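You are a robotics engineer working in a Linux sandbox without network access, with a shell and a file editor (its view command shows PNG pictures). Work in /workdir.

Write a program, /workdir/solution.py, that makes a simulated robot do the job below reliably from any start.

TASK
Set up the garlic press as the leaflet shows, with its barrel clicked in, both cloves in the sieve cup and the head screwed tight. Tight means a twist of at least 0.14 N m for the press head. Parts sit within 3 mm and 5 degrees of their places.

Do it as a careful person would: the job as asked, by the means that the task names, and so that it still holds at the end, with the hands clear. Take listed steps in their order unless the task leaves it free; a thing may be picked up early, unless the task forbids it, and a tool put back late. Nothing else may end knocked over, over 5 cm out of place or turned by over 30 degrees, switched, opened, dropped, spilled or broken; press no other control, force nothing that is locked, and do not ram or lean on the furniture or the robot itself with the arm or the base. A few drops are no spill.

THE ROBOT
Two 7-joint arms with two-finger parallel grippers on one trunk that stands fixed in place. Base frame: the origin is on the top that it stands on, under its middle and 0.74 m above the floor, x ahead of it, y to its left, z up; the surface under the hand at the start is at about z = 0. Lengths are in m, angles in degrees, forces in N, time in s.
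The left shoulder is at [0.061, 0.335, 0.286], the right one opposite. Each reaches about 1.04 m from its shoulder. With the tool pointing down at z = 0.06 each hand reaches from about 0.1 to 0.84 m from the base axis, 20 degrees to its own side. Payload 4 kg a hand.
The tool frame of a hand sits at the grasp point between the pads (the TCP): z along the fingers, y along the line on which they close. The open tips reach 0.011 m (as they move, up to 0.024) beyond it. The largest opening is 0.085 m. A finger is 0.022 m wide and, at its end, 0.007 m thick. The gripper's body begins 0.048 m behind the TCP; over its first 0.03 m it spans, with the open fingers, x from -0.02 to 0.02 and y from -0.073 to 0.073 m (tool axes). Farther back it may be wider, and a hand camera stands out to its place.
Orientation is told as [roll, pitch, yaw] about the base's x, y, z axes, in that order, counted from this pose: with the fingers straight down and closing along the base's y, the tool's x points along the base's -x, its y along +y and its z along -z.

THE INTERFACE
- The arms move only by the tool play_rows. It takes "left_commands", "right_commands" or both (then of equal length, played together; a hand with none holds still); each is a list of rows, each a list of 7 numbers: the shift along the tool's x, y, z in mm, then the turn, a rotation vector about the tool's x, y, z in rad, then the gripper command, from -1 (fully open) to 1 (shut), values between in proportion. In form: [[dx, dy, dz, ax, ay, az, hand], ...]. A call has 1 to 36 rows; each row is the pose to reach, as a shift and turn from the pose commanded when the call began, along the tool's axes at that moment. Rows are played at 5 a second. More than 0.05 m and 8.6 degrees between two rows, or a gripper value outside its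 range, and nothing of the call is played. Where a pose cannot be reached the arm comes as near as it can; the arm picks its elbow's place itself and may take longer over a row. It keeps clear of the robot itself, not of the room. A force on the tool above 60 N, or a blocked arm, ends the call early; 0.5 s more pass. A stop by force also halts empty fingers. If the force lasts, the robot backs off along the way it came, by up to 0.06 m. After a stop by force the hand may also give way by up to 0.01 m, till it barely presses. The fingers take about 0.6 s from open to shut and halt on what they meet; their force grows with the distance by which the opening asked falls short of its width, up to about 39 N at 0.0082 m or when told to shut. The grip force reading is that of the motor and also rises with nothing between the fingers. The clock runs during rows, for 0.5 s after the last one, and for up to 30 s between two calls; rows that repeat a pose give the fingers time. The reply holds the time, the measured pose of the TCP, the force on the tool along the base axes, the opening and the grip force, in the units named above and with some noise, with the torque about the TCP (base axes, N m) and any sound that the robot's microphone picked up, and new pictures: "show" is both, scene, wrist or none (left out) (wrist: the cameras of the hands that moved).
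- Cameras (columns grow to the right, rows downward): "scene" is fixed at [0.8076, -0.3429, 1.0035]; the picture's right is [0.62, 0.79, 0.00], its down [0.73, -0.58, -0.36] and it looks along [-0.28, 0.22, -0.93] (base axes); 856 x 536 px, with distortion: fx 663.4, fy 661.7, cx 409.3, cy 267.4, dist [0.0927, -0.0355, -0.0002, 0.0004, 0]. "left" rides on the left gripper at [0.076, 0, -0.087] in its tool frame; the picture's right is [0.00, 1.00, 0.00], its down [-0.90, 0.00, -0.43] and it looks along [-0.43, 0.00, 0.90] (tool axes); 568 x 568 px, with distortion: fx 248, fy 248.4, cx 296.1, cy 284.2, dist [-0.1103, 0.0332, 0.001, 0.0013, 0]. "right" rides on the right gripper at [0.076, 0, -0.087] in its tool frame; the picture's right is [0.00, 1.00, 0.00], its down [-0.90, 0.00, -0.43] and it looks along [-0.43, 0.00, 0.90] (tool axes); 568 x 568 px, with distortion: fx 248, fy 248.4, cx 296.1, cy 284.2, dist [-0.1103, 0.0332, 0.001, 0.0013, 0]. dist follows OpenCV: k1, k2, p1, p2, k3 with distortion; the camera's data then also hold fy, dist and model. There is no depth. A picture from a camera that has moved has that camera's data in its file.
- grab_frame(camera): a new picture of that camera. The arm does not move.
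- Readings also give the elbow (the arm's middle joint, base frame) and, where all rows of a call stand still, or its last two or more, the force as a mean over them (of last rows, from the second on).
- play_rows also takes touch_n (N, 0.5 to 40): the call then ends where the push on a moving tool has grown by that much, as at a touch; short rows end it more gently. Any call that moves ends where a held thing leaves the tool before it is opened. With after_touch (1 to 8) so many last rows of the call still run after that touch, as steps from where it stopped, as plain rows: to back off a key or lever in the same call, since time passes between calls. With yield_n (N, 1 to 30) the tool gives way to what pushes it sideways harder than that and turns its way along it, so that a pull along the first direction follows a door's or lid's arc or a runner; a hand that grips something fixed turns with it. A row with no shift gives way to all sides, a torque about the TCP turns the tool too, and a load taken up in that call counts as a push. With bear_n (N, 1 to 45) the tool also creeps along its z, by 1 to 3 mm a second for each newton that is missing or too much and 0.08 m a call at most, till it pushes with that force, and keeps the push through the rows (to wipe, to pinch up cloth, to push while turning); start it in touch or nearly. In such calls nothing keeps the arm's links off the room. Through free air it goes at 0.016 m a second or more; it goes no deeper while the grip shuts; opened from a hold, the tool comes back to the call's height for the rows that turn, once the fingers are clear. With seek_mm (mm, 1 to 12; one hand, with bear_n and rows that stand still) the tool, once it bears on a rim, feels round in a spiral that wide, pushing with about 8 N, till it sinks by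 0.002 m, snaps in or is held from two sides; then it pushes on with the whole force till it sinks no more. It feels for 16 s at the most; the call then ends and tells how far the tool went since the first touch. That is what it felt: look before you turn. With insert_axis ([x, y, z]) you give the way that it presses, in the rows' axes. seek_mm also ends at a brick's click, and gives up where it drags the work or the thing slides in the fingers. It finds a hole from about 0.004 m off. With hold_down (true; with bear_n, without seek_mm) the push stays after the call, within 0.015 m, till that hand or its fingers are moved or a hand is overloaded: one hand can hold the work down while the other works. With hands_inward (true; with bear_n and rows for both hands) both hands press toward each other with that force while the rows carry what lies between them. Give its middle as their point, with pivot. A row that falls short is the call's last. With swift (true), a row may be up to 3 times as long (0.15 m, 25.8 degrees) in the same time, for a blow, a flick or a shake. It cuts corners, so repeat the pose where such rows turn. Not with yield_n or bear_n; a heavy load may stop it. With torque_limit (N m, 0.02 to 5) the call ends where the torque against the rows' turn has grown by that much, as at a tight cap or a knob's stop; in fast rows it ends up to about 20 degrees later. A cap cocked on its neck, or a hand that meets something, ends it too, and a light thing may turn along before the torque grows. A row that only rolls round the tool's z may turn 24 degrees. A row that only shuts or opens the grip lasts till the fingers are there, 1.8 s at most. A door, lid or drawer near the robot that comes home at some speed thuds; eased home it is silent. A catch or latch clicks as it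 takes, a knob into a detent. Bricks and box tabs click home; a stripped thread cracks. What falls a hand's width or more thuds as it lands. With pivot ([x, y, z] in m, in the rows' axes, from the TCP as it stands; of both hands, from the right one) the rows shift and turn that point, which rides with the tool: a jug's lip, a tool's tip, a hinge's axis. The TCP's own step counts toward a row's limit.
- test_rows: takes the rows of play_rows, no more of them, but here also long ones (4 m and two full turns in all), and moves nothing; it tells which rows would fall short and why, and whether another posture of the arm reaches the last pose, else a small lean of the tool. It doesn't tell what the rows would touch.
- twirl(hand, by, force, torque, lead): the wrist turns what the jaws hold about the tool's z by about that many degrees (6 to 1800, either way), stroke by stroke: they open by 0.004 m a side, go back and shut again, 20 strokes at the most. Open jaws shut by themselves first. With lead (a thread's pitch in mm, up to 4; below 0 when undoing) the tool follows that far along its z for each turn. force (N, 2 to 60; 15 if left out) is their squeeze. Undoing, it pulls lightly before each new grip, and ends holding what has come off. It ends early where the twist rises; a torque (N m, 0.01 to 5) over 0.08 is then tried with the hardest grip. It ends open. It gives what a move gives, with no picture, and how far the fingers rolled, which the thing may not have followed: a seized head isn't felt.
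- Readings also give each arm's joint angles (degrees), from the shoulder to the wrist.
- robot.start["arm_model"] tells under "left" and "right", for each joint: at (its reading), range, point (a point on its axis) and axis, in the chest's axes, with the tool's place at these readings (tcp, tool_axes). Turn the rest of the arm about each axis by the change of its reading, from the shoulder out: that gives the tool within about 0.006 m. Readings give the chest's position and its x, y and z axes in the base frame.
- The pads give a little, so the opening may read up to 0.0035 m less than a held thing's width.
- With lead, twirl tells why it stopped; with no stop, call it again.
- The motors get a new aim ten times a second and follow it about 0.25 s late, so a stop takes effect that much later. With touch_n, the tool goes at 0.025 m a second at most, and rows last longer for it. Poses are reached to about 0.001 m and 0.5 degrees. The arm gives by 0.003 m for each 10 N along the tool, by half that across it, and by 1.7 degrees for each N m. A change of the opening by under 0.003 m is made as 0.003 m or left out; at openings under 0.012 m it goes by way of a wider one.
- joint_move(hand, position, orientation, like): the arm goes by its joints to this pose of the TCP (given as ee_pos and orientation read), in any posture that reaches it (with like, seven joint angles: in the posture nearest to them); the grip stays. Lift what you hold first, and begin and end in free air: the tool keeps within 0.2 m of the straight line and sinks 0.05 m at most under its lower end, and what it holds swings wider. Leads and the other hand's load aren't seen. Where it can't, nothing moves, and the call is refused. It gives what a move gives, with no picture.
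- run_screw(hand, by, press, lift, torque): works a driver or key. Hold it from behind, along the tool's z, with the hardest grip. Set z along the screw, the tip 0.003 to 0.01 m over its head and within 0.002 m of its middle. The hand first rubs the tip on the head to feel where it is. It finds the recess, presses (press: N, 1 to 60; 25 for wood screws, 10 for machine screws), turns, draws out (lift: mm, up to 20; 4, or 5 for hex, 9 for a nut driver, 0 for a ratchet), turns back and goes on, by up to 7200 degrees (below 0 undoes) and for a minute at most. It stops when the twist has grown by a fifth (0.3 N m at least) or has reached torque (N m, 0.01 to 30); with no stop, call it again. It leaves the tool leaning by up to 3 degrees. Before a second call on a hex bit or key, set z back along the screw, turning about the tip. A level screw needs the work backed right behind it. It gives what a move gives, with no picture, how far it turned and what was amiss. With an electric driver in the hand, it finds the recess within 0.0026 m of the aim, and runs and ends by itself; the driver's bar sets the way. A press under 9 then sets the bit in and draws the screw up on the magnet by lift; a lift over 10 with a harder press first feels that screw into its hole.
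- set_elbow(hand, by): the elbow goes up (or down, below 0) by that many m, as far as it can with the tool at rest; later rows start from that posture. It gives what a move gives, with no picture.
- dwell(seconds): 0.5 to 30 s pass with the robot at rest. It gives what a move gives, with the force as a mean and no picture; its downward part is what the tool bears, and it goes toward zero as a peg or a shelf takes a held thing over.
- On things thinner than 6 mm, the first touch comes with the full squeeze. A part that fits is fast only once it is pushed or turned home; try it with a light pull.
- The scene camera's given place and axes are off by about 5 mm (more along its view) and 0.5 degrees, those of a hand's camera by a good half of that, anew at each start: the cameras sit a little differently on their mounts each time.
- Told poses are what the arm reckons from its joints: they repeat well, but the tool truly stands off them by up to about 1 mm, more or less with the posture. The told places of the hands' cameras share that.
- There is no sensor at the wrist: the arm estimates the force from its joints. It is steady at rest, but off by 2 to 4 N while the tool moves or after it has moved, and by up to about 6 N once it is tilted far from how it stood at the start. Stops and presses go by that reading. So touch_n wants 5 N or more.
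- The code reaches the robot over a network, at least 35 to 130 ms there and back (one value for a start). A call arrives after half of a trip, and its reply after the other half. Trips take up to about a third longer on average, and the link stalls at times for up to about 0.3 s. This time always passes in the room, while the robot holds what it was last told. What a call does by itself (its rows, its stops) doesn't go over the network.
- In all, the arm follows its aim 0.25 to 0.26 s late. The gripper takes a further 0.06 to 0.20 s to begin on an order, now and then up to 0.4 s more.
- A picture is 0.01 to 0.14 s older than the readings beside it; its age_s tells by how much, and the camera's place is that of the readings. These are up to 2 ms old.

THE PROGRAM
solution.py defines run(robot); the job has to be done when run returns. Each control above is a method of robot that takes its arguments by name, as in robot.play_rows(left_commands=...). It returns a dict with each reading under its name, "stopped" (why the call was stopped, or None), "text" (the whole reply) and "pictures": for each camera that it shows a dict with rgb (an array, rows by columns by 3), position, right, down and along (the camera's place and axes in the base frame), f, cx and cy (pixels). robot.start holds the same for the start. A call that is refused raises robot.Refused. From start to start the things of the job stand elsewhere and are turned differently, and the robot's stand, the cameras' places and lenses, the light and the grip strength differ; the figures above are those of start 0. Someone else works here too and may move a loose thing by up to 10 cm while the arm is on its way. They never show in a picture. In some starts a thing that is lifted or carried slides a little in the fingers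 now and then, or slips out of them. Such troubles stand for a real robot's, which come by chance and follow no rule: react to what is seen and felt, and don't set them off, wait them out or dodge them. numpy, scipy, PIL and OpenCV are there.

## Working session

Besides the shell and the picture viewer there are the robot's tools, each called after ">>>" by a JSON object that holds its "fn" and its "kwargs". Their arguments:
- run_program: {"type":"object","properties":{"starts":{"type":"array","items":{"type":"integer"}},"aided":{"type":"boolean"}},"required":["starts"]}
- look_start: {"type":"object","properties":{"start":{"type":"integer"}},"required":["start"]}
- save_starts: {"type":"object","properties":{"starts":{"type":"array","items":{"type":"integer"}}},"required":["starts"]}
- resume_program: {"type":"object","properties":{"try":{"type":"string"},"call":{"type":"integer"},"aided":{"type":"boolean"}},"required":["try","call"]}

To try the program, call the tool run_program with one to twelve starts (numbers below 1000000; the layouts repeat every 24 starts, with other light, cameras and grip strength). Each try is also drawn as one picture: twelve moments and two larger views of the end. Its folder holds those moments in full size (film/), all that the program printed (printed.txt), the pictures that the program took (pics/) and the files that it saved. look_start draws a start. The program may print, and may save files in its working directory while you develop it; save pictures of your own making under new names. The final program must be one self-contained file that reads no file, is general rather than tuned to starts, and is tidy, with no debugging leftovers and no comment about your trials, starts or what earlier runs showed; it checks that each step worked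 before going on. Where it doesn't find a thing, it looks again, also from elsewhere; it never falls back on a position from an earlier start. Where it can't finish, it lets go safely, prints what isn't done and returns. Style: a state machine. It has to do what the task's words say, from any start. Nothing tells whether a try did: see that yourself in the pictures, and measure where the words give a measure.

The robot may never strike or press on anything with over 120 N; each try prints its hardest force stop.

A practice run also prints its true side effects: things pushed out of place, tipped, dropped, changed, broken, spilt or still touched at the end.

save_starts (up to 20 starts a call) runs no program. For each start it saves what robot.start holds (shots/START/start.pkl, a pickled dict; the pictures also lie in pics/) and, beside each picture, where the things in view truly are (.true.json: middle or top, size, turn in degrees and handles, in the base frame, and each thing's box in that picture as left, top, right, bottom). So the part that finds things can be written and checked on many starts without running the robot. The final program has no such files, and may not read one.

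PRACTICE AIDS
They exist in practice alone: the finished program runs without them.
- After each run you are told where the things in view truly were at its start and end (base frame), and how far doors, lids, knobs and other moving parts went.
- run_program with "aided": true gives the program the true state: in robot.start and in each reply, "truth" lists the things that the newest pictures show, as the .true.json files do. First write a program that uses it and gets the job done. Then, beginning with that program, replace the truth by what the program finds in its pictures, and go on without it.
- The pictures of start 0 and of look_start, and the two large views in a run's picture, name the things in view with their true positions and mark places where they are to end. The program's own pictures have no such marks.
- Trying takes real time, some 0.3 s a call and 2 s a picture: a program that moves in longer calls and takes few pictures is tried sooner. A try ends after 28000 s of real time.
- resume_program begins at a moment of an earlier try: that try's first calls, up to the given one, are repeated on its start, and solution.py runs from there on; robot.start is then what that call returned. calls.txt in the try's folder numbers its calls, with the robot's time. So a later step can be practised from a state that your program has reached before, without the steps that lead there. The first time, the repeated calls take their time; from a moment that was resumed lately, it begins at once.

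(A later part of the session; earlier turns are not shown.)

```bash
cd /workdir; cat src/h_job.py; cat dev/devtail.py
```

```text
# ----------------------------------------------------------------------------
# The job
# ----------------------------------------------------------------------------

State = Enum("State", "SURVEY NEXT SEARCH INSPECT PLAN APPROACH GRASP CARRY SET_DOWN FIT RELEASE CHECK RECOVER FINISH DONE")

ORDER = ("catch cup", "yoke", "barrel", "sieve cup", "first clove", "second clove", "head")


class Job:
    """Takes the parts to the stand in the leaflet's order. Each state's method returns the next state."""

    PATIENCE = 14       # troubles and changes of grip with one part before it is given up
    THREAD = 720        # degrees from where the head's thread takes to where it is home

    def __init__(self, robot):
        self.robot = robot
        self.arms = [Arm(robot, side, self.listen) for side in ("left", "right")]
        self.room = Room(self.arms)
        self.eyes, self.planner = Eyes(robot, self.room), Planner(self.room)
        self.things, self.stand = self.room.things, self.room.things["stand"]
        self.arm = None         # the arm that is out; the other is parked
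        self.part = self.pick = self.place = None
        self.clicked = self.tight = False
        self.garlic = 0.0       # how much of it was last seen in the sieve cup
        self.troubles, self.last_trouble = Counter(), None

    def run(self):
        state = State.SURVEY
        while state is not State.DONE:
            try:
                state = getattr(self, state.name.lower())()
            except Trouble as trouble:
                self.last_trouble = trouble
                self.troubles[self.part] += 1
                if isinstance(trouble, Dropped):
                    self.arm.load = None
                    self.room.put(self.part, self.part.shape.resting(pose(self.part.T[:3, :3]), self.part.middle()), 0.01)
                    self.part.lost = True
                if state is State.FINISH:
                    break
                state = State.RECOVER if self.troubles[self.part] <= self.PATIENCE else State.FINISH
        self.report()

    def listen(self, text):
        for line in text.splitlines():
            if "heard" in line and ("snap" in line or "pop" in line):
                self.clicked = line.rfind("snap") > line.rfind("pop")

    def report(self):
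        left = [f"the {name} is not in place" for name in ORDER if not self.things[name].seated]
        left += ["the barrel is not clicked in"] * (not self.clicked) + ["the head is not tight"] * (not self.tight)
        print(f"Not done: {'; '.join(left)}. Last trouble: {self.last_trouble}" if left else "The garlic press is set up.")

    # -- getting about and looking ---------------------------------------------

    def use(self, arm):
        """Bring an arm out (None: neither), with the other one parked."""
        if self.arm and self.arm is not arm:
            self.room.park(self.arm)
        self.arm = arm

    def switching(self):
        """What it costs to go on with each arm."""
        return {arm: 1.0 * (arm is not self.arm) + 1.5 * (not arm.calibrated) for arm in self.arms}

    def look_at(self, point, distance, arms=None, unlike=()):
        """Bring a hand's camera over a point and take a view."""
        choices = [(*self.planner.outlook(arm, point, distance, unlike), arm) for arm in arms or self.arms]
        _, q, arm = min(choices, key=lambda choice: choice[0] + self.switching()[choice[2]])
        if q is None:
            raise Trouble("no camera can be brought there")
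        self.use(arm)
        self.room.travel(arm, q)
        return self.eyes.look(arm)

    def calibrate(self, arm):
        """Look at the stand from four sides, to learn how the arm's camera sits."""
        views, poses = [], []
        for distance in (0.3, 0.2, 0.26, 0.2):
            views.append(self.look_at(self.stand.T[:3, 3], distance, [arm], poses))
            poses.append(arm.T)
            if len(views) == 1 and self.stand not in self.eyes.update(views[0]):
                raise Trouble("the stand isn't where it was")
        self.eyes.calibrate(arm, views)

    def outlooks(self, thing):
        """Views in which to look for a thing: from where the cameras are, then from all over the table."""
        if self.arm:
            yield self.eyes.look(self.arm)
        self.use(None)
        yield self.eyes.look()
        last = self.stand.middle() if thing.T is None and self.stand.T is not None else \
            np.array([0.3, 0, 0]) if thing.T is None else thing.middle()
        places = [np.array([x, y, 0]) for x in (0.1, 0.35, 0.6, 0.85) for y in (-0.35, -0.1, 0.15, 0.35)]
        places.sort(key=lambda place: np.linalg.norm(place - last))
        for place in [last * [1, 1, 0]] + places:
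            try:
                yield self.look_at(place, 0.36)
            except Trouble:
                continue

    # -- states ----------------------------------------------------------------

    def survey(self):
        """Raise and park both arms, and see where things are."""
        for arm in self.arms:
            arm.move(raised(arm.T, max(0.0, 0.36 - arm.T[2, 3])), pace=0.03)
        self.eyes.search(self.eyes.look(), [self.things["leaflet"]])
        for arm in self.arms:
            self.room.park(arm)
        self.eyes.search(self.eyes.look(), [thing for thing in self.things.values() if thing.lost])
        return State.NEXT

    def next(self):
        self.part = next((self.things[name] for name in ORDER if not self.things[name].seated), None)
        if self.part is None:
            return State.FINISH
        if any(thing.lost for thing in (self.things["leaflet"], self.stand, self.part)):
            return State.SEARCH
        return State.INSPECT if self.part.doubt > 0.004 else State.PLAN

    def search(self):
        thing = next(thing for thing in (self.things["leaflet"], self.stand, self.part) if thing.lost)
        for view in self.outlooks(thing):
            self.eyes.update(view)
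            self.eyes.search(view, [t for t in self.room.loose() if t.lost])
            if not thing.lost:
                return State.NEXT
        self.troubles[self.part] += self.PATIENCE // 3
        raise Trouble(f"the {thing.name} wasn't found")

    def inspect(self):
        """Have a closer look at the part and at what stands round it."""
        point = self.part.middle()
        costs = {arm: self.planner.outlook(arm, point, 0.24)[0] + extra for arm, extra in self.switching().items()}
        arm = min(costs, key=costs.get)
        if not arm.calibrated:
            self.calibrate(arm)
        elif self.part not in self.eyes.update(self.look_at(point, 0.24, [arm])):
            self.part.lost = True
            raise Trouble(f"the {self.part.name} isn't where it was")
        return State.NEXT

    def plan(self):
        self.pick, self.place = self.planner.plan(self.part, self.switching())
        if not self.pick.arm.calibrated:
            self.calibrate(self.pick.arm)
            return State.NEXT
        self.use(self.pick.arm)
        return State.APPROACH

    def approach(self):
        """Close in on the part, looking again till it is seen to stay where it is."""
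        arm, part, pick = self.arm, self.part, self.pick
        planned = part.T
        self.room.travel(arm, pick.hover)
        arm.jaws(pick.grip.opening)
        for back in (Planner.APPROACH, 0.04, 0.04, 0.04):
            before = part.T
            arm.move(backed(part.T @ inv(pick.hold), back))
            if part not in self.eyes.update(self.eyes.look(arm)):
                raise Trouble(f"the {part.name} isn't seen before the hand")
            distance, angle = gap(planned, part.T)
            way = between(arm.T, part.T @ inv(pick.hold), 5)
            if distance > 0.012 or angle > 12 or self.room.tool_gaps(way, tool_points(pick.grip.opening), (part,)).min() < -0.001:
                raise Trouble(f"the {part.name} or a neighbour has moved")
            if back < Planner.APPROACH and gap(before, part.T)[0] < 0.0015:
                return State.GRASP
        raise Trouble(f"the {part.name} doesn't stay put")

    def grasp(self):
        arm, part, grip = self.arm, self.part, self.pick.grip
        target = part.T @ inv(self.pick.hold)
        self.planner.failed.append(target)
        arm.move(backed(target, 0.028))
        if arm.move(target, touch_n=9) and gap(arm.T, target)[0] > 0.002:
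            raise Trouble(f"the fingers met something before they reached the {part.name}")
        if part.kind == "clove":
            self.pinch()
        else:
            arm.jaws(0.0)
            if abs(arm.opening - grip.width + 0.0005) > 0.003:
                raise Trouble(f"the fingers didn't close on the {part.name} as they should")
        self.planner.failed.pop()
        off = untwist(inv(arm.T) @ target)
        arm.load, arm.hold = part, twist(off * [1, 0, 1, 0, 1, 0]) @ self.pick.hold
        arm.move(raised(arm.T, Planner.LIFT), pace=0.012)
        return State.CARRY

    def pinch(self):
        """Take a clove with the least squeeze that holds it."""
        arm = self.arm
        for opening in (0.0133, 0.0123, 0.0113):
            arm.jaws(opening)
            if arm.squeeze > 1.5:
                return
            arm.jaws(self.pick.grip.opening)
        raise Trouble("there is no clove between the fingers")

    def carry(self):
        self.room.travel(self.arm, self.place.hover)
        return State.FIT if self.place.seats else State.SET_DOWN

    def set_down(self):
        """Put the part on the table, to take it again with a better grip."""
        arm, part = self.arm, self.part
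        view = self.eyes.look(arm)
        self.eyes.in_hand(view, arm)
        self.eyes.update(view)
        target = part.shape.resting(pose(self.place.target[:3, :3]), apply(self.place.target, part.shape.middle[None])[0])
        arm.move(raised(target, 0.012) @ inv(arm.hold))
        arm.move(raised(target, -0.002) @ inv(arm.hold), pace=0.004, touch_n=6)
        return State.RELEASE

    def fit(self):
        {"barrel": self.fit_barrel, "head": self.fit_head, "clove": self.line_up}.get(self.part.kind, self.fit_plain)()
        return State.RELEASE

    def release(self):
        arm, part = self.arm, self.part
        arm.load = None
        arm.jaws(self.pick.grip.opening)
        arm.move(backed(arm.T, 0.06))
        if self.place.seats:
            return State.CHECK
        self.troubles[part] += 1
        self.room.put(part, settled(part.shape, part.T), 0.008)
        self.eyes.update(self.eyes.look(arm))
        return State.NEXT

    def check(self):
        """See that the part sits where it should."""
        part = self.part
        home = self.seat(SEATS[part.kind].home)
        self.room.put(part, home, 0.0)
        part.seated = True
        self.arm.jaws(WIDE)
        view = self.look_at(home[:3, 3], 0.19, [self.arm])
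        self.eyes.update(view)
        if part.kind == "clove":
            before, self.garlic = self.garlic, self.eyes.garlic(view)
            part.seated = self.garlic > before + 0.04
            part.lost = not part.seated
        else:
            home, found = part.T, self.eyes.measure(view, part)
            part.lost = found is None
            part.seated = not part.lost and gap(home, found)[0] < 0.003 and lean(inv(home) @ found) < 4
            if not part.lost:
                part.T = shift(*(found - home)[:2, 3]) @ home if part.seated else found
        if not part.seated:
            raise Trouble(f"the {part.name} doesn't sit where it should")
        return State.NEXT

    def recover(self):
        """After a trouble: put down what is held, or back off with empty fingers."""
        arm = self.arm
        if arm is None:
            return State.NEXT if self.part else State.SURVEY
        if arm.load:
            arm.move(raised(arm.T, 0.03))
            pick = self.pick._replace(hold=arm.hold, hover=arm.q)
            self.place = self.planner.upright(self.part, pick) or self.planner.lying(self.part, pick)
            if self.place is None:
                raise Trouble(f"there is no room to put the {self.part.name} down")
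            return State.CARRY
        if arm.opening > arm.asked + 0.003:
            arm.jaws(arm.opening + 0.012)
        for _ in range(3):
            if self.room.tool_gaps(arm.T[None], tool_points(arm.opening))[0] < 0.04:
                arm.move(backed(arm.T, 0.03))
        arm.jaws(WIDE)
        return State.NEXT

    def finish(self):
        """Leave the hands empty and clear."""
        arm = self.arm
        if arm and arm.load:
            arm.move(raised(arm.T, -apply(arm.load.T, arm.load.shape.points)[:, 2].min()), touch_n=6)
            arm.load = None
            arm.jaws(self.pick.grip.opening)
            arm.move(backed(arm.T, 0.06))
        self.use(None)
        return State.DONE

    # -- putting the parts in ----------------------------------------------------

    def seat(self, height):
        """The part's pose at a height on the axis of what takes it, turned about as it is now."""
        below = {"barrel": "yoke", "sieve cup": "barrel", "clove": "barrel", "head": "barrel"}.get(self.part.kind, "stand")
        base = self.things[below]
        top = apply(inv(self.stand.T) @ base.T, base.shape.high[None] * UP)[0]
        spin = heading((inv(self.stand.T) @ self.part.T)[:3, 0])
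        spin -= wrap(spin, 180) if self.part.kind == "yoke" or self.part.kind == "head" and not self.tight else 0
        return self.stand.T @ shift(top[0], top[1], height) @ turn(2, spin)

    def line_up(self):
        """Bring the held part down to just over its seat, going by pictures of both."""
        arm, seat = self.arm, SEATS[self.part.kind]
        for rise in (0.014, 0.004):
            view = self.eyes.look(arm)
            self.eyes.in_hand(view, arm)
            if self.stand not in self.eyes.update(view):
                raise Trouble("the stand isn't seen under the hand")
            arm.move(self.seat(seat.entry + rise) @ inv(arm.hold), pace=0.01)

    def height(self):
        return (inv(self.stand.T) @ self.part.T)[2, 3]

    def lower(self, height, force):
        """Lower the held part till it is at a height or meets that force. Returns its height."""
        self.arm.move(self.seat(height) @ inv(self.arm.hold), pace=0.004, touch_n=force)
        return self.height()

    def enter(self, aim, enough):
        """Lower the held part into its seat toward a height, till it gets at least as low as `enough`."""
        arm = self.arm
        for attempt in range(3):
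            self.line_up()
            if self.lower(aim, 8) < enough:
                return
            if attempt:
                arm.stay(2, bear_n=10, seek_mm=3, insert_axis=(-arm.T[2, :3]).tolist())
                if self.lower(aim, 8) < enough:
                    return
            arm.move(raised(arm.T, SEATS[self.part.kind].entry + 0.025 - self.height()))
        raise Trouble(f"the {self.part.name} won't go in")

    def fit_plain(self):
        seat = SEATS[self.part.kind]
        self.enter(seat.release - 0.002 * (seat.release == seat.home), seat.release + 0.003)

    def spin(self, degrees, pace=8.0, **feel):
        """Turn the hand clockwise about the part's axis. Returns whether a twist ended it."""
        axis = shift(*self.part.T[:3, 3]) @ pose(self.stand.T[:3, :3])
        way = [axis @ turn(2, -angle) @ inv(axis) @ self.arm.T
               for angle in np.linspace(0, degrees, 1 + math.ceil(abs(degrees) / pace))[1:]]
        return self.arm.play(way + way[-1:], **feel)

    def fit_barrel(self):
        """Turn the barrel on the yoke, pressing lightly, till its hexagon drops in; then press till it clicks."""
        arm, shoulder = self.arm, 0.070
        self.enter(shoulder - 0.007, shoulder + 0.004)
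        step = -11 * np.sign(arm.q[6])
        for aside in [(0, 0), *ring(0.001, 5)]:
            for _ in range(6):
                if self.height() < shoulder - 0.004:
                    self.lower(SEATS["barrel"].home, 15)
                    return self.press_home()
                self.spin(step, pace=1.5, bear_n=7)
            step = -step
            arm.move(shift(*aside, 0.003) @ self.seat(shoulder) @ inv(arm.hold))
        raise Trouble("the barrel's hexagon doesn't drop in")

    def press_home(self):
        """Press down on the barrel till it is heard to click."""
        for force in (32, 45):
            if not self.clicked:
                self.arm.stay(6, bear_n=force)
        if not self.clicked:
            raise Trouble("the barrel doesn't click in")

    def fit_head(self):
        """Set the head on the barrel's neck and screw it down. Toward the thread's end it goes by
        short strokes, till its handle is seen to stay behind the fingers as they slip round it."""
        arm, seat = self.arm, SEATS["head"]
        self.enter(seat.release - 0.002, seat.release + 0.003)
        turned, handle = 0.0, heading(arm.hold[:3, 0])
        while turned < 2 * self.THREAD:
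            if arm.q[6] > 140:
                self.regrip()
            stroke, before = np.clip(self.THREAD - 60 - turned, 18, 162 - arm.q[6]), arm.T
            self.spin(stroke, bear_n=8, torque_limit=0.6)
            turned += (heading(before[:3, 0]) - heading(arm.T[:3, 0]) + 10) % 360 - 10
            self.eyes.in_hand(self.eyes.look(arm), arm, twisted=True)
            if abs(wrap(heading(arm.hold[:3, 0]) - handle, 180)) > 7:
                break
        self.tight = self.THREAD - 90 < turned < 2 * self.THREAD and self.height() < seat.home + 0.0025
        self.press_home()

    def regrip(self):
        """Let go of the head, turn the wrist back over its handle by half a turn and take it again."""
        arm = self.arm
        arm.load, height = None, arm.T[2, 3]
        arm.jaws(WIDE)
        arm.move(raised(arm.T, 0.018))
        self.spin(-180)
        arm.move(raised(arm.T, height - arm.T[2, 3]), touch_n=9)
        arm.jaws(0.0)
        arm.load, arm.hold = self.part, inv(arm.T) @ self.part.T


def run(robot):
    Job(robot).run()


# ======== development only ========
import pickle as _pickle, time as _time, traceback as _tb
_LOG = open("log.txt", "w")
_CALLS = []
_S = dict(n=0, t=0.0, job=None, truth={})
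np.set_printoptions(precision=4, suppress=True, linewidth=200)
def _log(*a):
    print(f"[{_S['n']:3d} {_S['t']:6.1f}]", *a, file=_LOG, flush=True)
def _p(T):
    return f"({1000*T[0,3]:.1f},{1000*T[1,3]:.1f},{1000*T[2,3]:.1f}) lean{lean(T):.1f} yaw{heading(T[:3,0] if lean(T) < 45 else T[:3,2]):.1f}"
_NAMES={'press stand':'stand','steel catch cup':'catch cup','press yoke':'yoke','steel sieve cup':'sieve cup','brass barrel':'barrel','press head':'head','leaflet':'leaflet','white saucer':'saucer','plump garlic clove':'clove'}
def _err(thing, T=None):
    T = thing.T if T is None else T
    c = apply(T, thing.shape.middle[None])[0]
    ts = [t for t in _S['truth'] if _NAMES.get(t['name']) == thing.kind]
    if not ts: return ''
    t = min(ts, key=lambda t: np.linalg.norm(c - t['centre']))
    return f"  ERR{np.round(1000*(c-t['centre']),1)} true tilt{t['tilt']} yaw{t['yaw']}"
class _Robot:
    def __init__(s, robot):
        s.r, s.start, s.Refused = robot, robot.start, robot.Refused
        _CALLS.append(('start', {}, s.strip(robot.start)))
    def strip(s, r):
        r = dict(r); r['pictures'] = {k: {a: b for a, b in v.items() if a != 'rgb'} for k, v in r.get('pictures', {}).items()}
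        return r
    def __getattr__(s, name):
        def f(**kw):
            try: r = getattr(s.r, name)(**kw)
            except s.Refused as e:
                _CALLS.append((name, kw, str(e))); _log('   REFUSED', name, e); raise
            _S['n'] += 1; _S['t'] = r.get('t', _S['t']); _CALLS.append((name, kw, s.strip(r)))
            if name == 'grab_frame':
                _S['truth'] = r.get('truth', []); _log('   pic', kw['camera'])
            else:
                side = kw.get('hand') or ('left' if 'left_commands' in kw else 'right')
                more = {k: v for k, v in kw.items() if k not in ('left_commands', 'right_commands', 'hand', 'position', 'orientation', 'like')}
                heard = [l for l in r['text'].splitlines() if 'heard' in l or 'out of reach' in l or name == 'twirl' and not l.startswith(('left', 'right', 'chest', 't:'))]
                _log('   ', name[:5], side[0], len(kw.get(side + '_commands', [])), more or '', np.round(np.array(r[side + '_ee_pos']) * 1000, 1).tolist(), r[side + '_orientation'], 'F', r[side + '_force'], 'Mz', r[side + '_moment'][2],
                     'w', r[side + '_gripper_width'], r[side + '_gripper_force'], 'q7', r[side + '_joint angles'][6], (r['stopped'] or '')[:60], *heard)
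            return r
        return f
def _wrap(cls, name, after=None, before=None):
    old = getattr(cls, name)
    def f(self, *a, **k):
        b = before(self, *a, **k) if before else None
        r = old(self, *a, **k)
        if after: after(self, r, b, *a, **k)
        return r
    setattr(cls, name, f)
def _state(name):
    old = getattr(Job, name)
    def f(self):
        _log('STATE', name.upper(), self.part.name if self.part else '')
        try: return old(self)
        except Trouble as t:
            _log('TROUBLE', name, repr(t)); print(f"{_S['n']}:{name}: {t}"); raise
    setattr(Job, name, f)
for _s in State:
    if _s is not State.DONE: _state(_s.name.lower())
_old_fit = fit
def fit(views, parts, T, *a, **k):
    r = _old_fit(views, parts, T, *a, **k); _S['fit'] = r[0]; _S.setdefault('fits', []).append(r[0]); return r
def _f(f): return f"m{f.match:.2f} s{f.seen:.2f} M{f.merit:.1f}"
def _clear(*a, **k): _S['fits'] = []
_wrap(Eyes, 'follow', lambda s, r, b, v, t: _S['fits'] and (r is not None or t is _S['job'].part or t.kind == 'stand') and _log('      follow', t.name, r, _f(_S['fit']), _p(_S['fit'].T), f'd{1000*t.doubt:.1f}', _err(t, _S['fit'].T)), _clear)
_wrap(Eyes, 'search', lambda s, r, b, v, w, *a: [_log('      search', t.name, 'LOST' if t.lost else _p(t.T) + _err(t)) for t in w])
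_wrap(Eyes, 'in_hand', lambda s, r, b, v, arm, **k: _log('      in_hand', [_f(f) for f in _S['fits']], 'vs nominal', np.round(untwist(arm.hold @ inv(_S['job'].pick.hold)) * [1000, 1000, 1000, 57.3, 57.3, 57.3], 1), _p(arm.load.T), _err(arm.load)), _clear)
_wrap(Eyes, 'calibrate', lambda s, r, b, arm, v: _log('      calibrated', np.round(untwist(inv(b) @ arm.mount) * [1000, 1000, 1000, 57.3, 57.3, 57.3], 2), _f(_S['fits'][0])), lambda s, arm, v: (_clear(), arm.mount)[1])
_wrap(Eyes, 'garlic', lambda s, r, b, v: _log('      garlic', round(float(r), 3)))
_wrap(Eyes, 'measure', lambda s, r, b, v, t: _log('      measure', t.name, [_f(f) + ' ' + _p(inv(s.room.things['stand'].T) @ f.T) for f in _S['fits']], _err(t)), _clear)
_wrap(Planner, 'plan', lambda s, r, b, part, e: _log('      plan', r[0].arm.side, f"w{1000*r[0].grip.width:.0f} a{180-lean(r[0].grip.at):.0f} tilt{180-lean(part.T@inv(r[0].hold)):.0f} c{r[0].cost:.1f}+{r[1].cost:.1f}", 'SEAT' if r[1].seats else 'STAGE', _p(r[1].target)))
_LOOKS = {}
def _snap(eyes, view, b, arm=None):
    _LOOKS[_S['n']] = dict(order=len(_LOOKS), side=arm.side if arm else 'scene', T=view.T.copy(), error=view.error, truth=_S['truth'],
        arms=[dict(T=a.T, q=a.q, opening=a.opening, mount=a.mount, calibrated=a.calibrated, load=a.load and a.load.name, hold=a.hold) for a in eyes.room.arms],
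        things={k: dict(T=t.T, doubt=t.doubt, lost=t.lost, seated=t.seated) for k, t in eyes.room.things.items()})
_wrap(Eyes, 'look', _snap)
def run(robot):
    t0 = _time.process_time(); w0 = _time.time()
    try:
        _S['job'] = Job(_Robot(robot)); _S['job'].run()
    except Exception:
        _log(_tb.format_exc()); print(_tb.format_exc()[-1200:])
    finally:
        _pickle.dump(_CALLS, open('calls.pkl', 'wb')); _pickle.dump(_LOOKS, open('looks.pkl', 'wb'))
        print(f"calls {_S['n']} robot {_S['t']:.0f}s cpu {_time.process_time()-t0:.0f}s wall {_time.time()-w0:.0f}s")
```

```bash
cd /workdir; cat dev/lib.py dev/show.py dev/lg.sh dev/t_search.py dev/t_dims.py dev/t_plan.py dev/mont.py; ls runs
```

```text
# offline access to the sources
import glob,json,pickle,sys,time
for _f in sorted(glob.glob('/workdir/src/*.py')):
    exec(compile(open(_f).read(),_f,'exec'),globals())
np.set_printoptions(precision=4,suppress=True,linewidth=200)
def start(n): return pickle.load(open(f'/workdir/shots/{n}/start.pkl','rb'))
def loadpic(path):
    d=json.load(open(path[:-4]+'.json')); d['rgb']=cv2.imread(path)[:,:,::-1].copy(); return d
NAMES={'press stand':'stand','steel catch cup':'catch cup','press yoke':'yoke','steel sieve cup':'sieve cup','brass barrel':'barrel','press head':'head','leaflet':'leaflet','white saucer':'saucer','plump garlic clove':'clove'}
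def truth(n):
    out={}
    for cam in ('left','right','scene'):
        k=0
        for t in json.load(open(f'/workdir/shots/{n}/pics/000_{cam}.true.json'))['things']:
            name=NAMES.get(t['name'])
            if name=='leaflet' and abs(t['centre'][2]-0.133)>0.01: continue
            if name=='clove':
                if any(np.allclose(t['centre'],o['centre']) for o in out.values()): continue
                name='second clove' if 'first clove' in out else 'first clove'
            if name: out[name]=t
    return out
def true_pose(name,t):
    c=np.array(t['centre']); R=turn(2,t['yaw'])
    if name=='head': R=R@turn(1,90)
    if 'clove' in name: R=R@turn(2,90)
    sh=SHAPES['clove' if 'clove' in name else name]
    return shift(*c)@R@shift(*-sh.middle)
class FakeRobot:
    class Refused(Exception): pass
    def __init__(s,st): s.start=st
def montage(ims,cols,out):
    h=max(i.shape[0] for i in ims); w=max(i.shape[1] for i in ims); rows=(len(ims)+cols-1)//cols
    M=np.zeros((rows*h,cols*w,3),np.uint8)
    for k,i in enumerate(ims): M[k//cols*h:k//cols*h+i.shape[0],k%cols*w:k%cols*w+i.shape[1]]=i
    cv2.imwrite(out,M[:,:,::-1])
def classmap(v):
    col={'green':(0,255,0),'brass':(255,128,0),'pale':(0,128,255),'garlic':(255,255,0),'black':(255,0,255)}
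    im=sum(v.tints[k][...,None]*np.array(c) for k,c in col.items())+v.table[...,None]*70
    fr=cv2.resize(v.free.astype(np.uint8),tuple(v.size),interpolation=0)
    im=np.clip(im,0,255)*(0.35+0.65*fr[...,None])
    return im.astype(np.uint8)
def wrist_view(path,opening=85,extra=()):
    p=loadpic(path); side='left' if 'left' in path else 'right'
    st=start(0); a=Arm(FakeRobot(st),side,None)
    T=camera_pose(p); tool=T@inv(a.mount)
    v=View(p,T,[(hand_shape(opening),tool,0.002)]+list(extra)); v.tool=tool
    return v
def overlay(im,v,shape,T,col=(255,0,0),k=1):
    P,D,_,_=outline(v,[(shape,FLAT)],T)
    for u in v.project(apply(T,P)): cv2.circle(im,tuple(np.round((u*k+(k-1)/2)*16).astype(int)),8 if k==1 else 14,col,-1,cv2.LINE_AA,4)
def robot_screens(st,cam):
    rb=FakeRobot(st); arms=[Arm(rb,s,None) for s in('left','right')]
    screens=[(MAST,np.eye(4),0.01)]
    for a in arms:
        b=a.chain.balls(*a.chain.forward(a.q[None])[:2])[0]; b=np.vstack([b[0]*[1,1,0.2],b]); B=np.r_[0.055,BALLS]
        if a.side==cam: screens+=[(Balls(b[:LINKS],B[:LINKS]),np.eye(4),0.005),(hand_shape(85),a.T,0.002)]
        else: screens.append((Balls(b,B),np.eye(4),0.005))
    return screens
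def true_room(n,doubt=0.001):
    st=start(n); rb=FakeRobot(st); arms=[Arm(rb,s,None) for s in('left','right')]; room=Room(arms)
    tr={}
    for m in (n%24,n%24+24):
        if m<40: tr.update(truth(m))
    for k,t in tr.items():
        T=true_pose(k,t)
        if 'clove' in k: T[2,3]=0.0112
        else: T[2,3]-=apply(T,room.things[k].shape.points)[:,2].min()
        room.put(room.things[k],T,0.01 if k=='leaflet' else doubt)
    return room
def set_q(arm,q): arm.q=np.array(q,float); arm.T=arm.chain.forward(arm.q[None])[0][0]

def rundir(r): return r if '/' in str(r) else glob.glob(f'/workdir/runs/{int(str(r).split("_")[0]):03d}_start{str(r).split("_")[1] if "_" in str(r) else "*"}')[0]
def looks(r): return pickle.load(open(rundir(r)+'/looks.pkl','rb'))
def picfile(r,n):
    d=rundir(r); return [f for f in sorted(glob.glob(d+'/pics/*.png'),key=lambda f:int(f.split('/')[-1].split('_')[0])) if '/000_' not in f][looks(r)[n]['order']]
def moment(r,n):
    """room, eyes, arm, view as at picture n of a run"""
    d=rundir(r); L=looks(r)[n]; st=pickle.load(open(d+'/calls.pkl','rb'))[0][2]
    rb=FakeRobot(st); arms=[Arm(rb,s,None) for s in('left','right')]; room=Room(arms)
    for k,t in L['things'].items(): room.things[k].__dict__.update(t)
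    for a,x in zip(arms,L['arms']): a.__dict__.update(x); a.load=x['load'] and room.things[x['load']]
    arm={'left':arms[0],'right':arms[1]}.get(L['side'])
    v=View(loadpic(picfile(r,n)),L['T'],room.screens(arm)); v.error=L['error']; v.truth=L['truth']
    return room,Eyes(rb,room),arm,v
def showfit(v,parts,T,screens=(),size=400,margin=1.25):
    """zoomed crop; green = supported edge points, red = unsupported"""
    P,D,_,_=outline(v,parts,T,screens); u,nrm=v.across(apply(T,P),D@T[:3,:3].T)
    miss,clear=v.nearest_edges(u,nrm,1.5); sup=clear*ramp(np.abs(miss),1.6,0.8)
    c=(u.min(0)+u.max(0))/2; half=np.ptp(u,axis=0).max()/2*margin; k=size/2/half
    M=np.array([[k,0,size/2-k*c[0]],[0,k,size/2-k*c[1]]]); im=cv2.warpAffine(v.rgb.astype(np.uint8),M,(size,size),flags=cv2.INTER_CUBIC); raw=im.copy()
    for p,s_ in zip(u@M[:,:2].T+M[:,2],sup): cv2.circle(im,tuple(np.round(p*16).astype(int)),18,(int(255*(1-s_)),int(255*s_),0),-1,cv2.LINE_AA,4)
    return raw,im
from lib import *
# show.py run  n:thing ...   -> tmp/m.png (raw | fit)
ims=[]
for a in sys.argv[2:]:
    n,name=a.split(':'); room,eyes,arm,v=moment(sys.argv[1],int(n))
    if not name: ims+=[cv2.resize(v.rgb.astype(np.uint8),(400,400) if arm else (400,250)),cv2.resize(classmap(v),(400,400) if arm else (400,250))]; continue
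    t=[t for k,t in room.things.items() if k.startswith(name)][0]
    if arm and arm.load is t:
        try: eyes.in_hand(v,arm)
        except Trouble as e: print(e)
        f=fit([v],[(t.shape,FLAT)],t.T,np.full(6,1e-5),screens=eyes.in_front(t),reach=2)[0]
    else: f=fit([v],room.parts(t),t.T,screens=eyes.in_front(t),reach=8)[0]
    print(a,f'm{f.match:.2f} s{f.seen:.2f} M{f.merit:.1f}',np.round(1000*f.T[:3,3],1))
    ims+=showfit(v,room.parts(t),f.T,eyes.in_front(t))
montage(ims,4,'/workdir/tmp/m.png')
#!/bin/bash
# lg.sh run from to [regex to drop]
f=$(ls -d /workdir/runs/$(printf %03d ${1%%_*})_start$( [[ $1 == *_* ]] && echo ${1##*_} || echo '*' ) | head -1)/log.txt
awk -v a=$2 -v b=$3 '{n=substr($0,2,index($0,"]")-2); split(n,x," "); if (x[1]+0>=a && x[1]+0<=b) print}' $f | grep -vE "${4:-XXXX}" | sed -E 's/^\[ *([0-9]+) +[0-9.]+\] +/\1 /; s/, /,/g; s/ true tilt/ tt/' | cut -c1-210
from lib import *
# full search on the start's scene picture; prints match of each find, '!' where wrong
import lib
for n in map(int,sys.argv[1:]):
    st=start(n); rb=FakeRobot(st); arms=[Arm(rb,s,None) for s in('left','right')]; room=Room(arms); eyes=Eyes(rb,room); tr=true_room(n)
    p=st['pictures']['scene']; v=View(p,camera_pose(p),room.screens()); v.error=0.02
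    rec=[]; old=lib.recognise
    def spy(*a,**k): f=old(*a,**k); rec.append((a[1],f)); return f
    lib.recognise=spy; t=time.time(); eyes.search(v,list(room.things.values())); lib.recognise=old; out=[]
    for k,th in room.things.items():
        T=tr.things[k]
        if k=='leaflet' or T.T is None: continue
        cands=[x for x in tr.things.values() if x.kind==th.kind and x.T is not None]
        if th.lost:
            near=[f for kk,f in rec if kk==th.kind and f.T is not None and np.linalg.norm(f.T[:3,3]-T.T[:3,3])<0.04]
            out.append(f"{k[:5]}:-"+(f"(m{near[0].match:.2f} s{near[0].seen:.2f})" if near else '' if not v.open_at(v.project(T.middle()[None]))[0] else '(NOSEED)'))
        else:
            d=min(np.linalg.norm(th.middle()-x.middle()) for x in cands); f=[f for kk,f in rec if f.T is th.T][0]
            out.append(f"{k[:5]}:{f.match:.2f}"+('!!!WRONG' if d>0.03 or abs(lean(th.T)-lean(T.T))>10 else ''))
    print(n,' '.join(out),f'{time.time()-t:.0f}s',flush=True)
from lib import *
# residual of each profile corner (px and mm) for static things, per edge type, at true pose (xy refined over all views)
run=sys.argv[1]; L=looks(run); GAM=float(sys.argv[2])
def plain(v):
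    g=cv2.GaussianBlur(v.rgb,(0,0),0.7)
    if GAM: v.detail=((g+1)/128)**GAM/GAM*0.6
for name in sys.argv[3:]:
    V=[]
    for n,l in L.items():
        a=[x for x,s in zip(l['arms'],('left','right')) if s==l['side']]
        th=l['things'][name]
        if not a or not a[0]['calibrated'] or th['T'] is None or a[0]['load']==name or th['lost']: continue
        d=np.linalg.norm(l['T'][:3,3]-th['T'][:3,3])
        if d<0.3 and len(V)<14: V.append(n)
    rows={}
    for n in V:
        room,eyes,arm,v=moment(run,n); t=room.things[name]; plain(v)
        f=fit([v],[(t.shape,FLAT)],t.T,screens=eyes.in_front(t),reach=4)[0]
        if f.seen<0.6: continue
        T=f.T; eye=apply(inv(T),v.T[None,:3,3])[0]; sc=v.scale(T[:3,3])/1000
        s=t.shape.solids[0]; steps=np.roll(s.profile,-1,0)-s.profile; out=[]
        for i,((r,z),b,a) in enumerate(zip(s.profile,np.roll(steps,1,0),steps)):
            if r>0 and b[0]*a[1]>b[1]*a[0]:
                ar=ring(1.0,72); seen=[dz*(ar@eye[:2]-r)>dr*(eye[2]-z) for dr,dz in(b,a)]
                P=np.insert(r*ar,2,z,1); vis=~t.shape.hides(P,eye,-0.0002)&~hidden(apply(T,P),v.T[:3,3],[*v.screens,*eyes.in_front(t)])
                u,nr=v.across(apply(T,P),np.insert(ar[:,::-1]*[-1,1],2,0,1)@T[:3,:3].T)
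                Jr=np.sum((v.project(apply(T,P+np.insert(ar,2,0,1)*1e-3))-u)*nr,1); Jz=np.sum((v.project(apply(T,P+UP*1e-3))-u)*nr,1)
                m,c=v.nearest_edges(u,nr,3); sg=np.sign(Jr)
                for typ,k in(('occl',seen[0]!=seen[1]),('crease',seen[0]&seen[1])):
                    for side,kk in(('near',Jz*sg<-0.25*abs(Jr)),('side',abs(Jz)<=0.25*abs(Jr)),('far',Jz*sg>0.25*abs(Jr))):
                        q=k&kk&vis&v.frames(u)
                        if q.sum()>5: rows.setdefault((round(r*1000,1),round(z*1000,1),typ,side),[]).append((np.median((m*sg)[q]),np.median(abs(Jr[q])),c[q].mean()))
    print(name,V)
    for k,x in rows.items(): print('  ',k,' '.join(f'{a/b:+.1f}/{b:.1f}/{c:.1f}' for a,b,c in x[:9]))
from lib import *
t=time.time()
for k in SEATS: g=grips(k); print(k,len(g),sum(len(x.spins) for x in g),sum(x.seats for x in g),round(time.time()-t,1))
for n in map(int,sys.argv[1:]):
    room=true_room(n); P=Planner(room)
    for a in room.arms: set_q(a,Room.PARKED)
    extra={a:0.0 for a in room.arms}
    for name in ['catch cup','yoke','barrel','sieve cup','first clove','second clove','head']:
        part=room.things[name]; out=[]
        for step in range(4):
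            t=time.time()
            try: pick,place=P.plan(part,extra)
            except Trouble as e: out.append('FAIL '+str(e)); break
            tool=part.T@inv(pick.hold)
            out.append(f"{pick.arm.side[0]} w{1000*pick.grip.width:.0f} a{lean(pick.grip.at)*-1+180:.0f} z{1000*(pick.grip.at@[0,0,finger_reach(pick.grip.width),1])[2]:.1f} tilt{180-lean(tool):.0f} c{pick.cost:.1f}+{place.cost:.1f} "+('SEAT' if place.seats else f'({place.target[0,3]:.2f},{place.target[1,3]:.2f}) lean{lean(place.target):.0f}')+f' {time.time()-t:.1f}s')
            extra={a:0.0 if a is pick.arm else 1.5 for a in room.arms}
            room.put(part,place.target if place.seats else settled(part.shape,place.target),0.001)
            if place.seats: break
        print(n,f'{name:12s}',' -> '.join(out),flush=True)
        room.put(part,room.things['stand'].T@shift(z=SEATS[part.kind].home),0.0); part.seated=True
import sys,cv2,numpy as np
# usage: mont.py out cols scale rot files...
out,cols,scale,rot=sys.argv[1],int(sys.argv[2]),float(sys.argv[3]),int(sys.argv[4])
ims=[]
for f in sys.argv[5:]:
    crop=None
    if '@' in f: f,c=f.split('@'); crop=list(map(int,c.split(',')))
    im=cv2.imread(f)
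    if crop: im=im[crop[1]:crop[3],crop[0]:crop[2]]
    if rot: im=im[::-1,::-1]
    im=cv2.resize(np.ascontiguousarray(im),None,fx=scale,fy=scale,interpolation=cv2.INTER_CUBIC if scale>1 else cv2.INTER_AREA)
    cv2.putText(im,f.split('/')[-1][:-4],(5,18),0,0.55,(0,0,255),1)
    ims.append(im)
h=max(i.shape[0] for i in ims); w=max(i.shape[1] for i in ims)
rows=(len(ims)+cols-1)//cols
M=np.zeros((rows*h,cols*w,3),np.uint8)
for k,i in enumerate(ims): M[k//cols*h:k//cols*h+i.shape[0],k%cols*w:k%cols*w+i.shape[1]]=i
cv2.imwrite(out,M)
003_start0
004_start0
005_start1
006_start14
006_start23
006_start9
007_start15
008_start15
009_start15
010_start15
011_start15
012_start15
013_start15
014_start15
015_start15
016_start15
017_start1
018_start1
019_start1
020_start1
```

```bash
cd /workdir; dev/lg.sh 20 112 140 'follow (stand|head|saucer)'; python dev/show.py 20 121:first 125:first 135:first 121:second
```

```text
112 play_ r 9 {'touch_n': 8} [449.6,-216.1,143.3] [0.1,14.9,-169.8] F [0.1,0.9,-2.9] Mz 0.0 w 0.0396 36.5 q7 -12.4 
112 STATE RELEASE sieve cup
113 play_ r 3  [449.7,-216.2,143.3] [-0.4,14.7,-169.9] F [1.1,1.4,-2.2] Mz -0.02 w 0.0559 0.0 q7 -11.3 
114 play_ r 4  [434.8,-219.6,201.8] [-0.4,15.0,-169.9] F [-0.6,-0.5,-0.8] Mz -0.06 w 0.0559 0.0 q7 -10.1 
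114 STATE CHECK sieve cup
115 play_ r 3  [434.8,-219.6,201.6] [-0.4,15.0,-169.9] F [-0.6,-0.6,-0.8] Mz -0.09 w 0.0849 0.0 q7 -10.1 
116 joint r 0  [407.8,-227.8,154.2] [0.2,5.0,-164.9] F [0.1,1.1,-1.5] Mz -0.01 w 0.0849 0.1 q7 -2.2 
117 pic right
117 follow first clove True m0.74 s1.00 M2.0 (290.0,-37.2,11.2) lean0.0 yaw-75.3 d2.0   ERR[ 1.  -1.2  0.2] tt9 yaw22.0
117 follow second clove True m0.76 s1.00 M2.3 (255.7,-45.9,11.2) lean0.0 yaw-76.1 d2.2   ERR[ 3.7 -0.9  0.2] tt9 yaw6.0
117 measure sieve cup ['m0.83 s1.00 M3.5 (-0.1,0.5,61.0) lean0.5 yaw-75.2']   ERR[ 2.  1. -0.] tt0 yaw-135.0
117 STATE NEXT sieve cup
117 STATE PLAN first clove
117 plan right w14 a0 tilt0 c1.9+0.8 SEAT (453.0,-216.3,122.0) lean0.0 yaw-109.7
117 STATE APPROACH first clove
118 joint r 0  [288.6,-34.3,123.2] [-0.1,0.1,-75.1] F [-0.8,0.6,0.4] Mz -0.1 w 0.0849 0.2 q7 54.2 
119 play_ r 3  [288.8,-34.3,123.1] [-0.1,0.1,-75.1] F [-0.9,0.6,0.5] Mz -0.09 w 0.0237 0.2 q7 54.2 
120 play_ r 2  [289.2,-34.5,123.0] [0.1,-0.2,-75.6] F [-1.8,-0.8,-2.1] Mz -0.03 w 0.0237 0.1 q7 53.3 
121 pic right
121 follow first clove True m0.83 s1.00 M2.0 (290.0,-38.0,11.2) lean0.0 yaw-74.9 d0.9   ERR[ 1.  -2.   0.2] tt9 yaw22.0
121 follow second clove True m0.69 s1.00 M1.4 (252.8,-46.6,11.2) lean0.0 yaw-78.6 d1.0   ERR[ 0.8 -1.6  0.2] tt9 yaw6.0
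122 play_ r 4  [289.5,-35.1,73.8] [0.1,-0.1,-75.0] F [-1.8,-0.5,0.1] Mz -0.15 w 0.0237 0.0 q7 53.8 
123 pic right
123 follow first clove True m0.85 s1.00 M2.1 (289.3,-36.3,11.2) lean0.0 yaw-71.7 d0.8   ERR[ 0.3 -0.3  0.2] tt9 yaw22.0
123 follow second clove True m0.53 s1.00 M0.8 (253.0,-46.7,11.2) lean0.0 yaw-79.4 d0.8   ERR[ 1.  -1.7  0.2] tt9 yaw6.0
124 play_ r 2  [288.3,-33.5,72.9] [0.0,0.4,-71.8] F [-0.3,0.3,-0.5] Mz -0.02 w 0.0237 0.0 q7 56.6 
125 pic right
125 follow first clove True m0.87 s1.00 M2.1 (289.1,-36.4,11.2) lean0.0 yaw-70.9 d0.8   ERR[ 0.1 -0.4  0.2] tt9 yaw22.0
125 follow second clove True m0.82 s1.00 M2.2 (252.2,-44.2,11.2) lean0.0 yaw-85.5 d0.8   ERR[0.2 0.8 0.2] tt9 yaw6.0
125 STATE GRASP first clove
126 play_ r 2  [288.4,-33.2,61.9] [0.1,-0.1,-70.8] F [0.3,0.3,-0.8] Mz 0.03 w 0.0237 0.0 q7 56.5 
127 play_ r 3 {'touch_n': 9} [287.8,-33.9,33.2] [0.1,-0.1,-70.8] F [-1.0,-1.7,-1.9] Mz 0.05 w 0.0237 0.1 q7 56.2 
128 play_ r 3  [288.1,-33.8,33.3] [-0.3,-0.2,-70.8] F [0.2,0.0,-1.8] Mz 0.04 w 0.0129 0.0 q7 56.4 stopped in row 3 (right hand): the held thing left the tool;
128 TROUBLE grasp Trouble('the right arm stopped short: stopped in row 3 (right hand): the held thing left the tool; the commanded pose is now the measured one')
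128 STATE RECOVER first clove
129 play_ r 3  [288.4,-33.8,63.3] [-0.2,-0.1,-70.8] F [-1.0,-0.4,-1.0] Mz -0.13 w 0.0131 0.7 q7 56.2 
130 play_ r 3  [288.4,-33.7,93.4] [-0.2,-0.2,-70.8] F [0.8,1.0,-2.0] Mz -0.17 w 0.0131 0.1 q7 56.1 
131 play_ r 3  [288.4,-33.7,93.2] [-0.2,-0.2,-70.8] F [0.8,0.9,-2.0] Mz -0.18 w 0.0851 0.0 q7 56.1 
131 STATE NEXT first clove
131 STATE PLAN first clove
131 plan right w14 a0 tilt0 c1.6+1.0 SEAT (453.0,-216.3,122.0) lean0.0 yaw-109.7
131 STATE APPROACH first clove
132 joint r 0  [287.5,-34.0,122.2] [0.0,0.0,-85.9] F [-0.2,2.4,-2.7] Mz -0.06 w 0.0851 0.1 q7 40.8 
133 play_ r 3  [288.2,-33.8,121.3] [0.0,0.0,-85.9] F [-0.4,0.1,-0.5] Mz -0.01 w 0.0239 0.0 q7 40.9 
134 play_ r 2  [288.3,-33.7,122.3] [0.0,0.0,-85.9] F [0.4,0.1,-2.7] Mz -0.01 w 0.0239 0.1 q7 40.9 
135 pic right
135 follow first clove False m0.15 s1.00 M-0.8 (285.7,-37.6,11.2) lean0.0 yaw-70.4 d0.8   ERR[-12.3  10.4   1.2] tt42 yaw19.0
135 follow second clove True m0.82 s1.00 M1.8 (252.4,-44.5,11.2) lean0.0 yaw-86.0 d1.0   ERR[0.4 0.5 0.2] tt9 yaw6.0
135 search first clove (299.1,-40.2,11.2) lean0.0 yaw89.9  ERR[1.1 7.8 1.2] tt42 yaw19.0
135 TROUBLE approach Trouble('the first clove or a neighbour has moved')
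135 STATE RECOVER first clove
136 play_ r 3  [288.2,-33.7,122.2] [0.0,0.0,-85.9] F [0.5,0.0,-2.7] Mz 0.01 w 0.0851 0.0 q7 40.9 
136 STATE NEXT first clove
136 STATE PLAN first clove
136 TROUBLE plan Trouble('no way to take the first clove')
136 STATE RECOVER first clove
137 play_ r 3  [288.2,-33.7,122.2] [0.0,0.0,-85.9] F [0.5,0.1,-2.7] Mz -0.01 w 0.0851 0.0 q7 40.9 
137 STATE NEXT first clove
137 STATE PLAN first clove
137 TROUBLE plan Trouble('no way to take the first clove')
137 STATE RECOVER first clove
138 play_ r 3  [288.2,-33.7,122.2] [0.0,0.0,-85.9] F [0.4,0.2,-2.7] Mz -0.01 w 0.0851 0.1 q7 40.9 
138 STATE NEXT first clove
138 STATE PLAN first clove
138 TROUBLE plan Trouble('no way to take the first clove')
138 STATE RECOVER first clove
139 play_ r 3  [288.2,-33.7,122.2] [0.0,0.0,-85.9] F [0.4,0.1,-2.7] Mz 0.01 w 0.0851 0.0 q7 40.9 
139 STATE NEXT first clove
139 STATE PLAN first clove
139 TROUBLE plan Trouble('no way to take the first clove')
139 STATE RECOVER first clove
140 play_ r 3  [288.2,-33.7,122.2] [0.0,0.0,-85.9] F [0.5,0.1,-2.7] Mz 0.0 w 0.0851 0.2 q7 40.9 
140 STATE NEXT first clove
140 STATE PLAN first clove
140 TROUBLE plan Trouble('no way to take the first clove')
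140 STATE RECOVER first clove
121:first m0.85 s1.00 M2.0 [289.2 -36.1  11.2]
125:first m0.86 s1.00 M2.1 [289.1 -36.4  11.2]
135:first m0.15 s1.00 M-0.8 [285.7 -37.3  11.2]
121:second m0.69 s1.00 M1.4 [252.8 -46.6  11.2]
```

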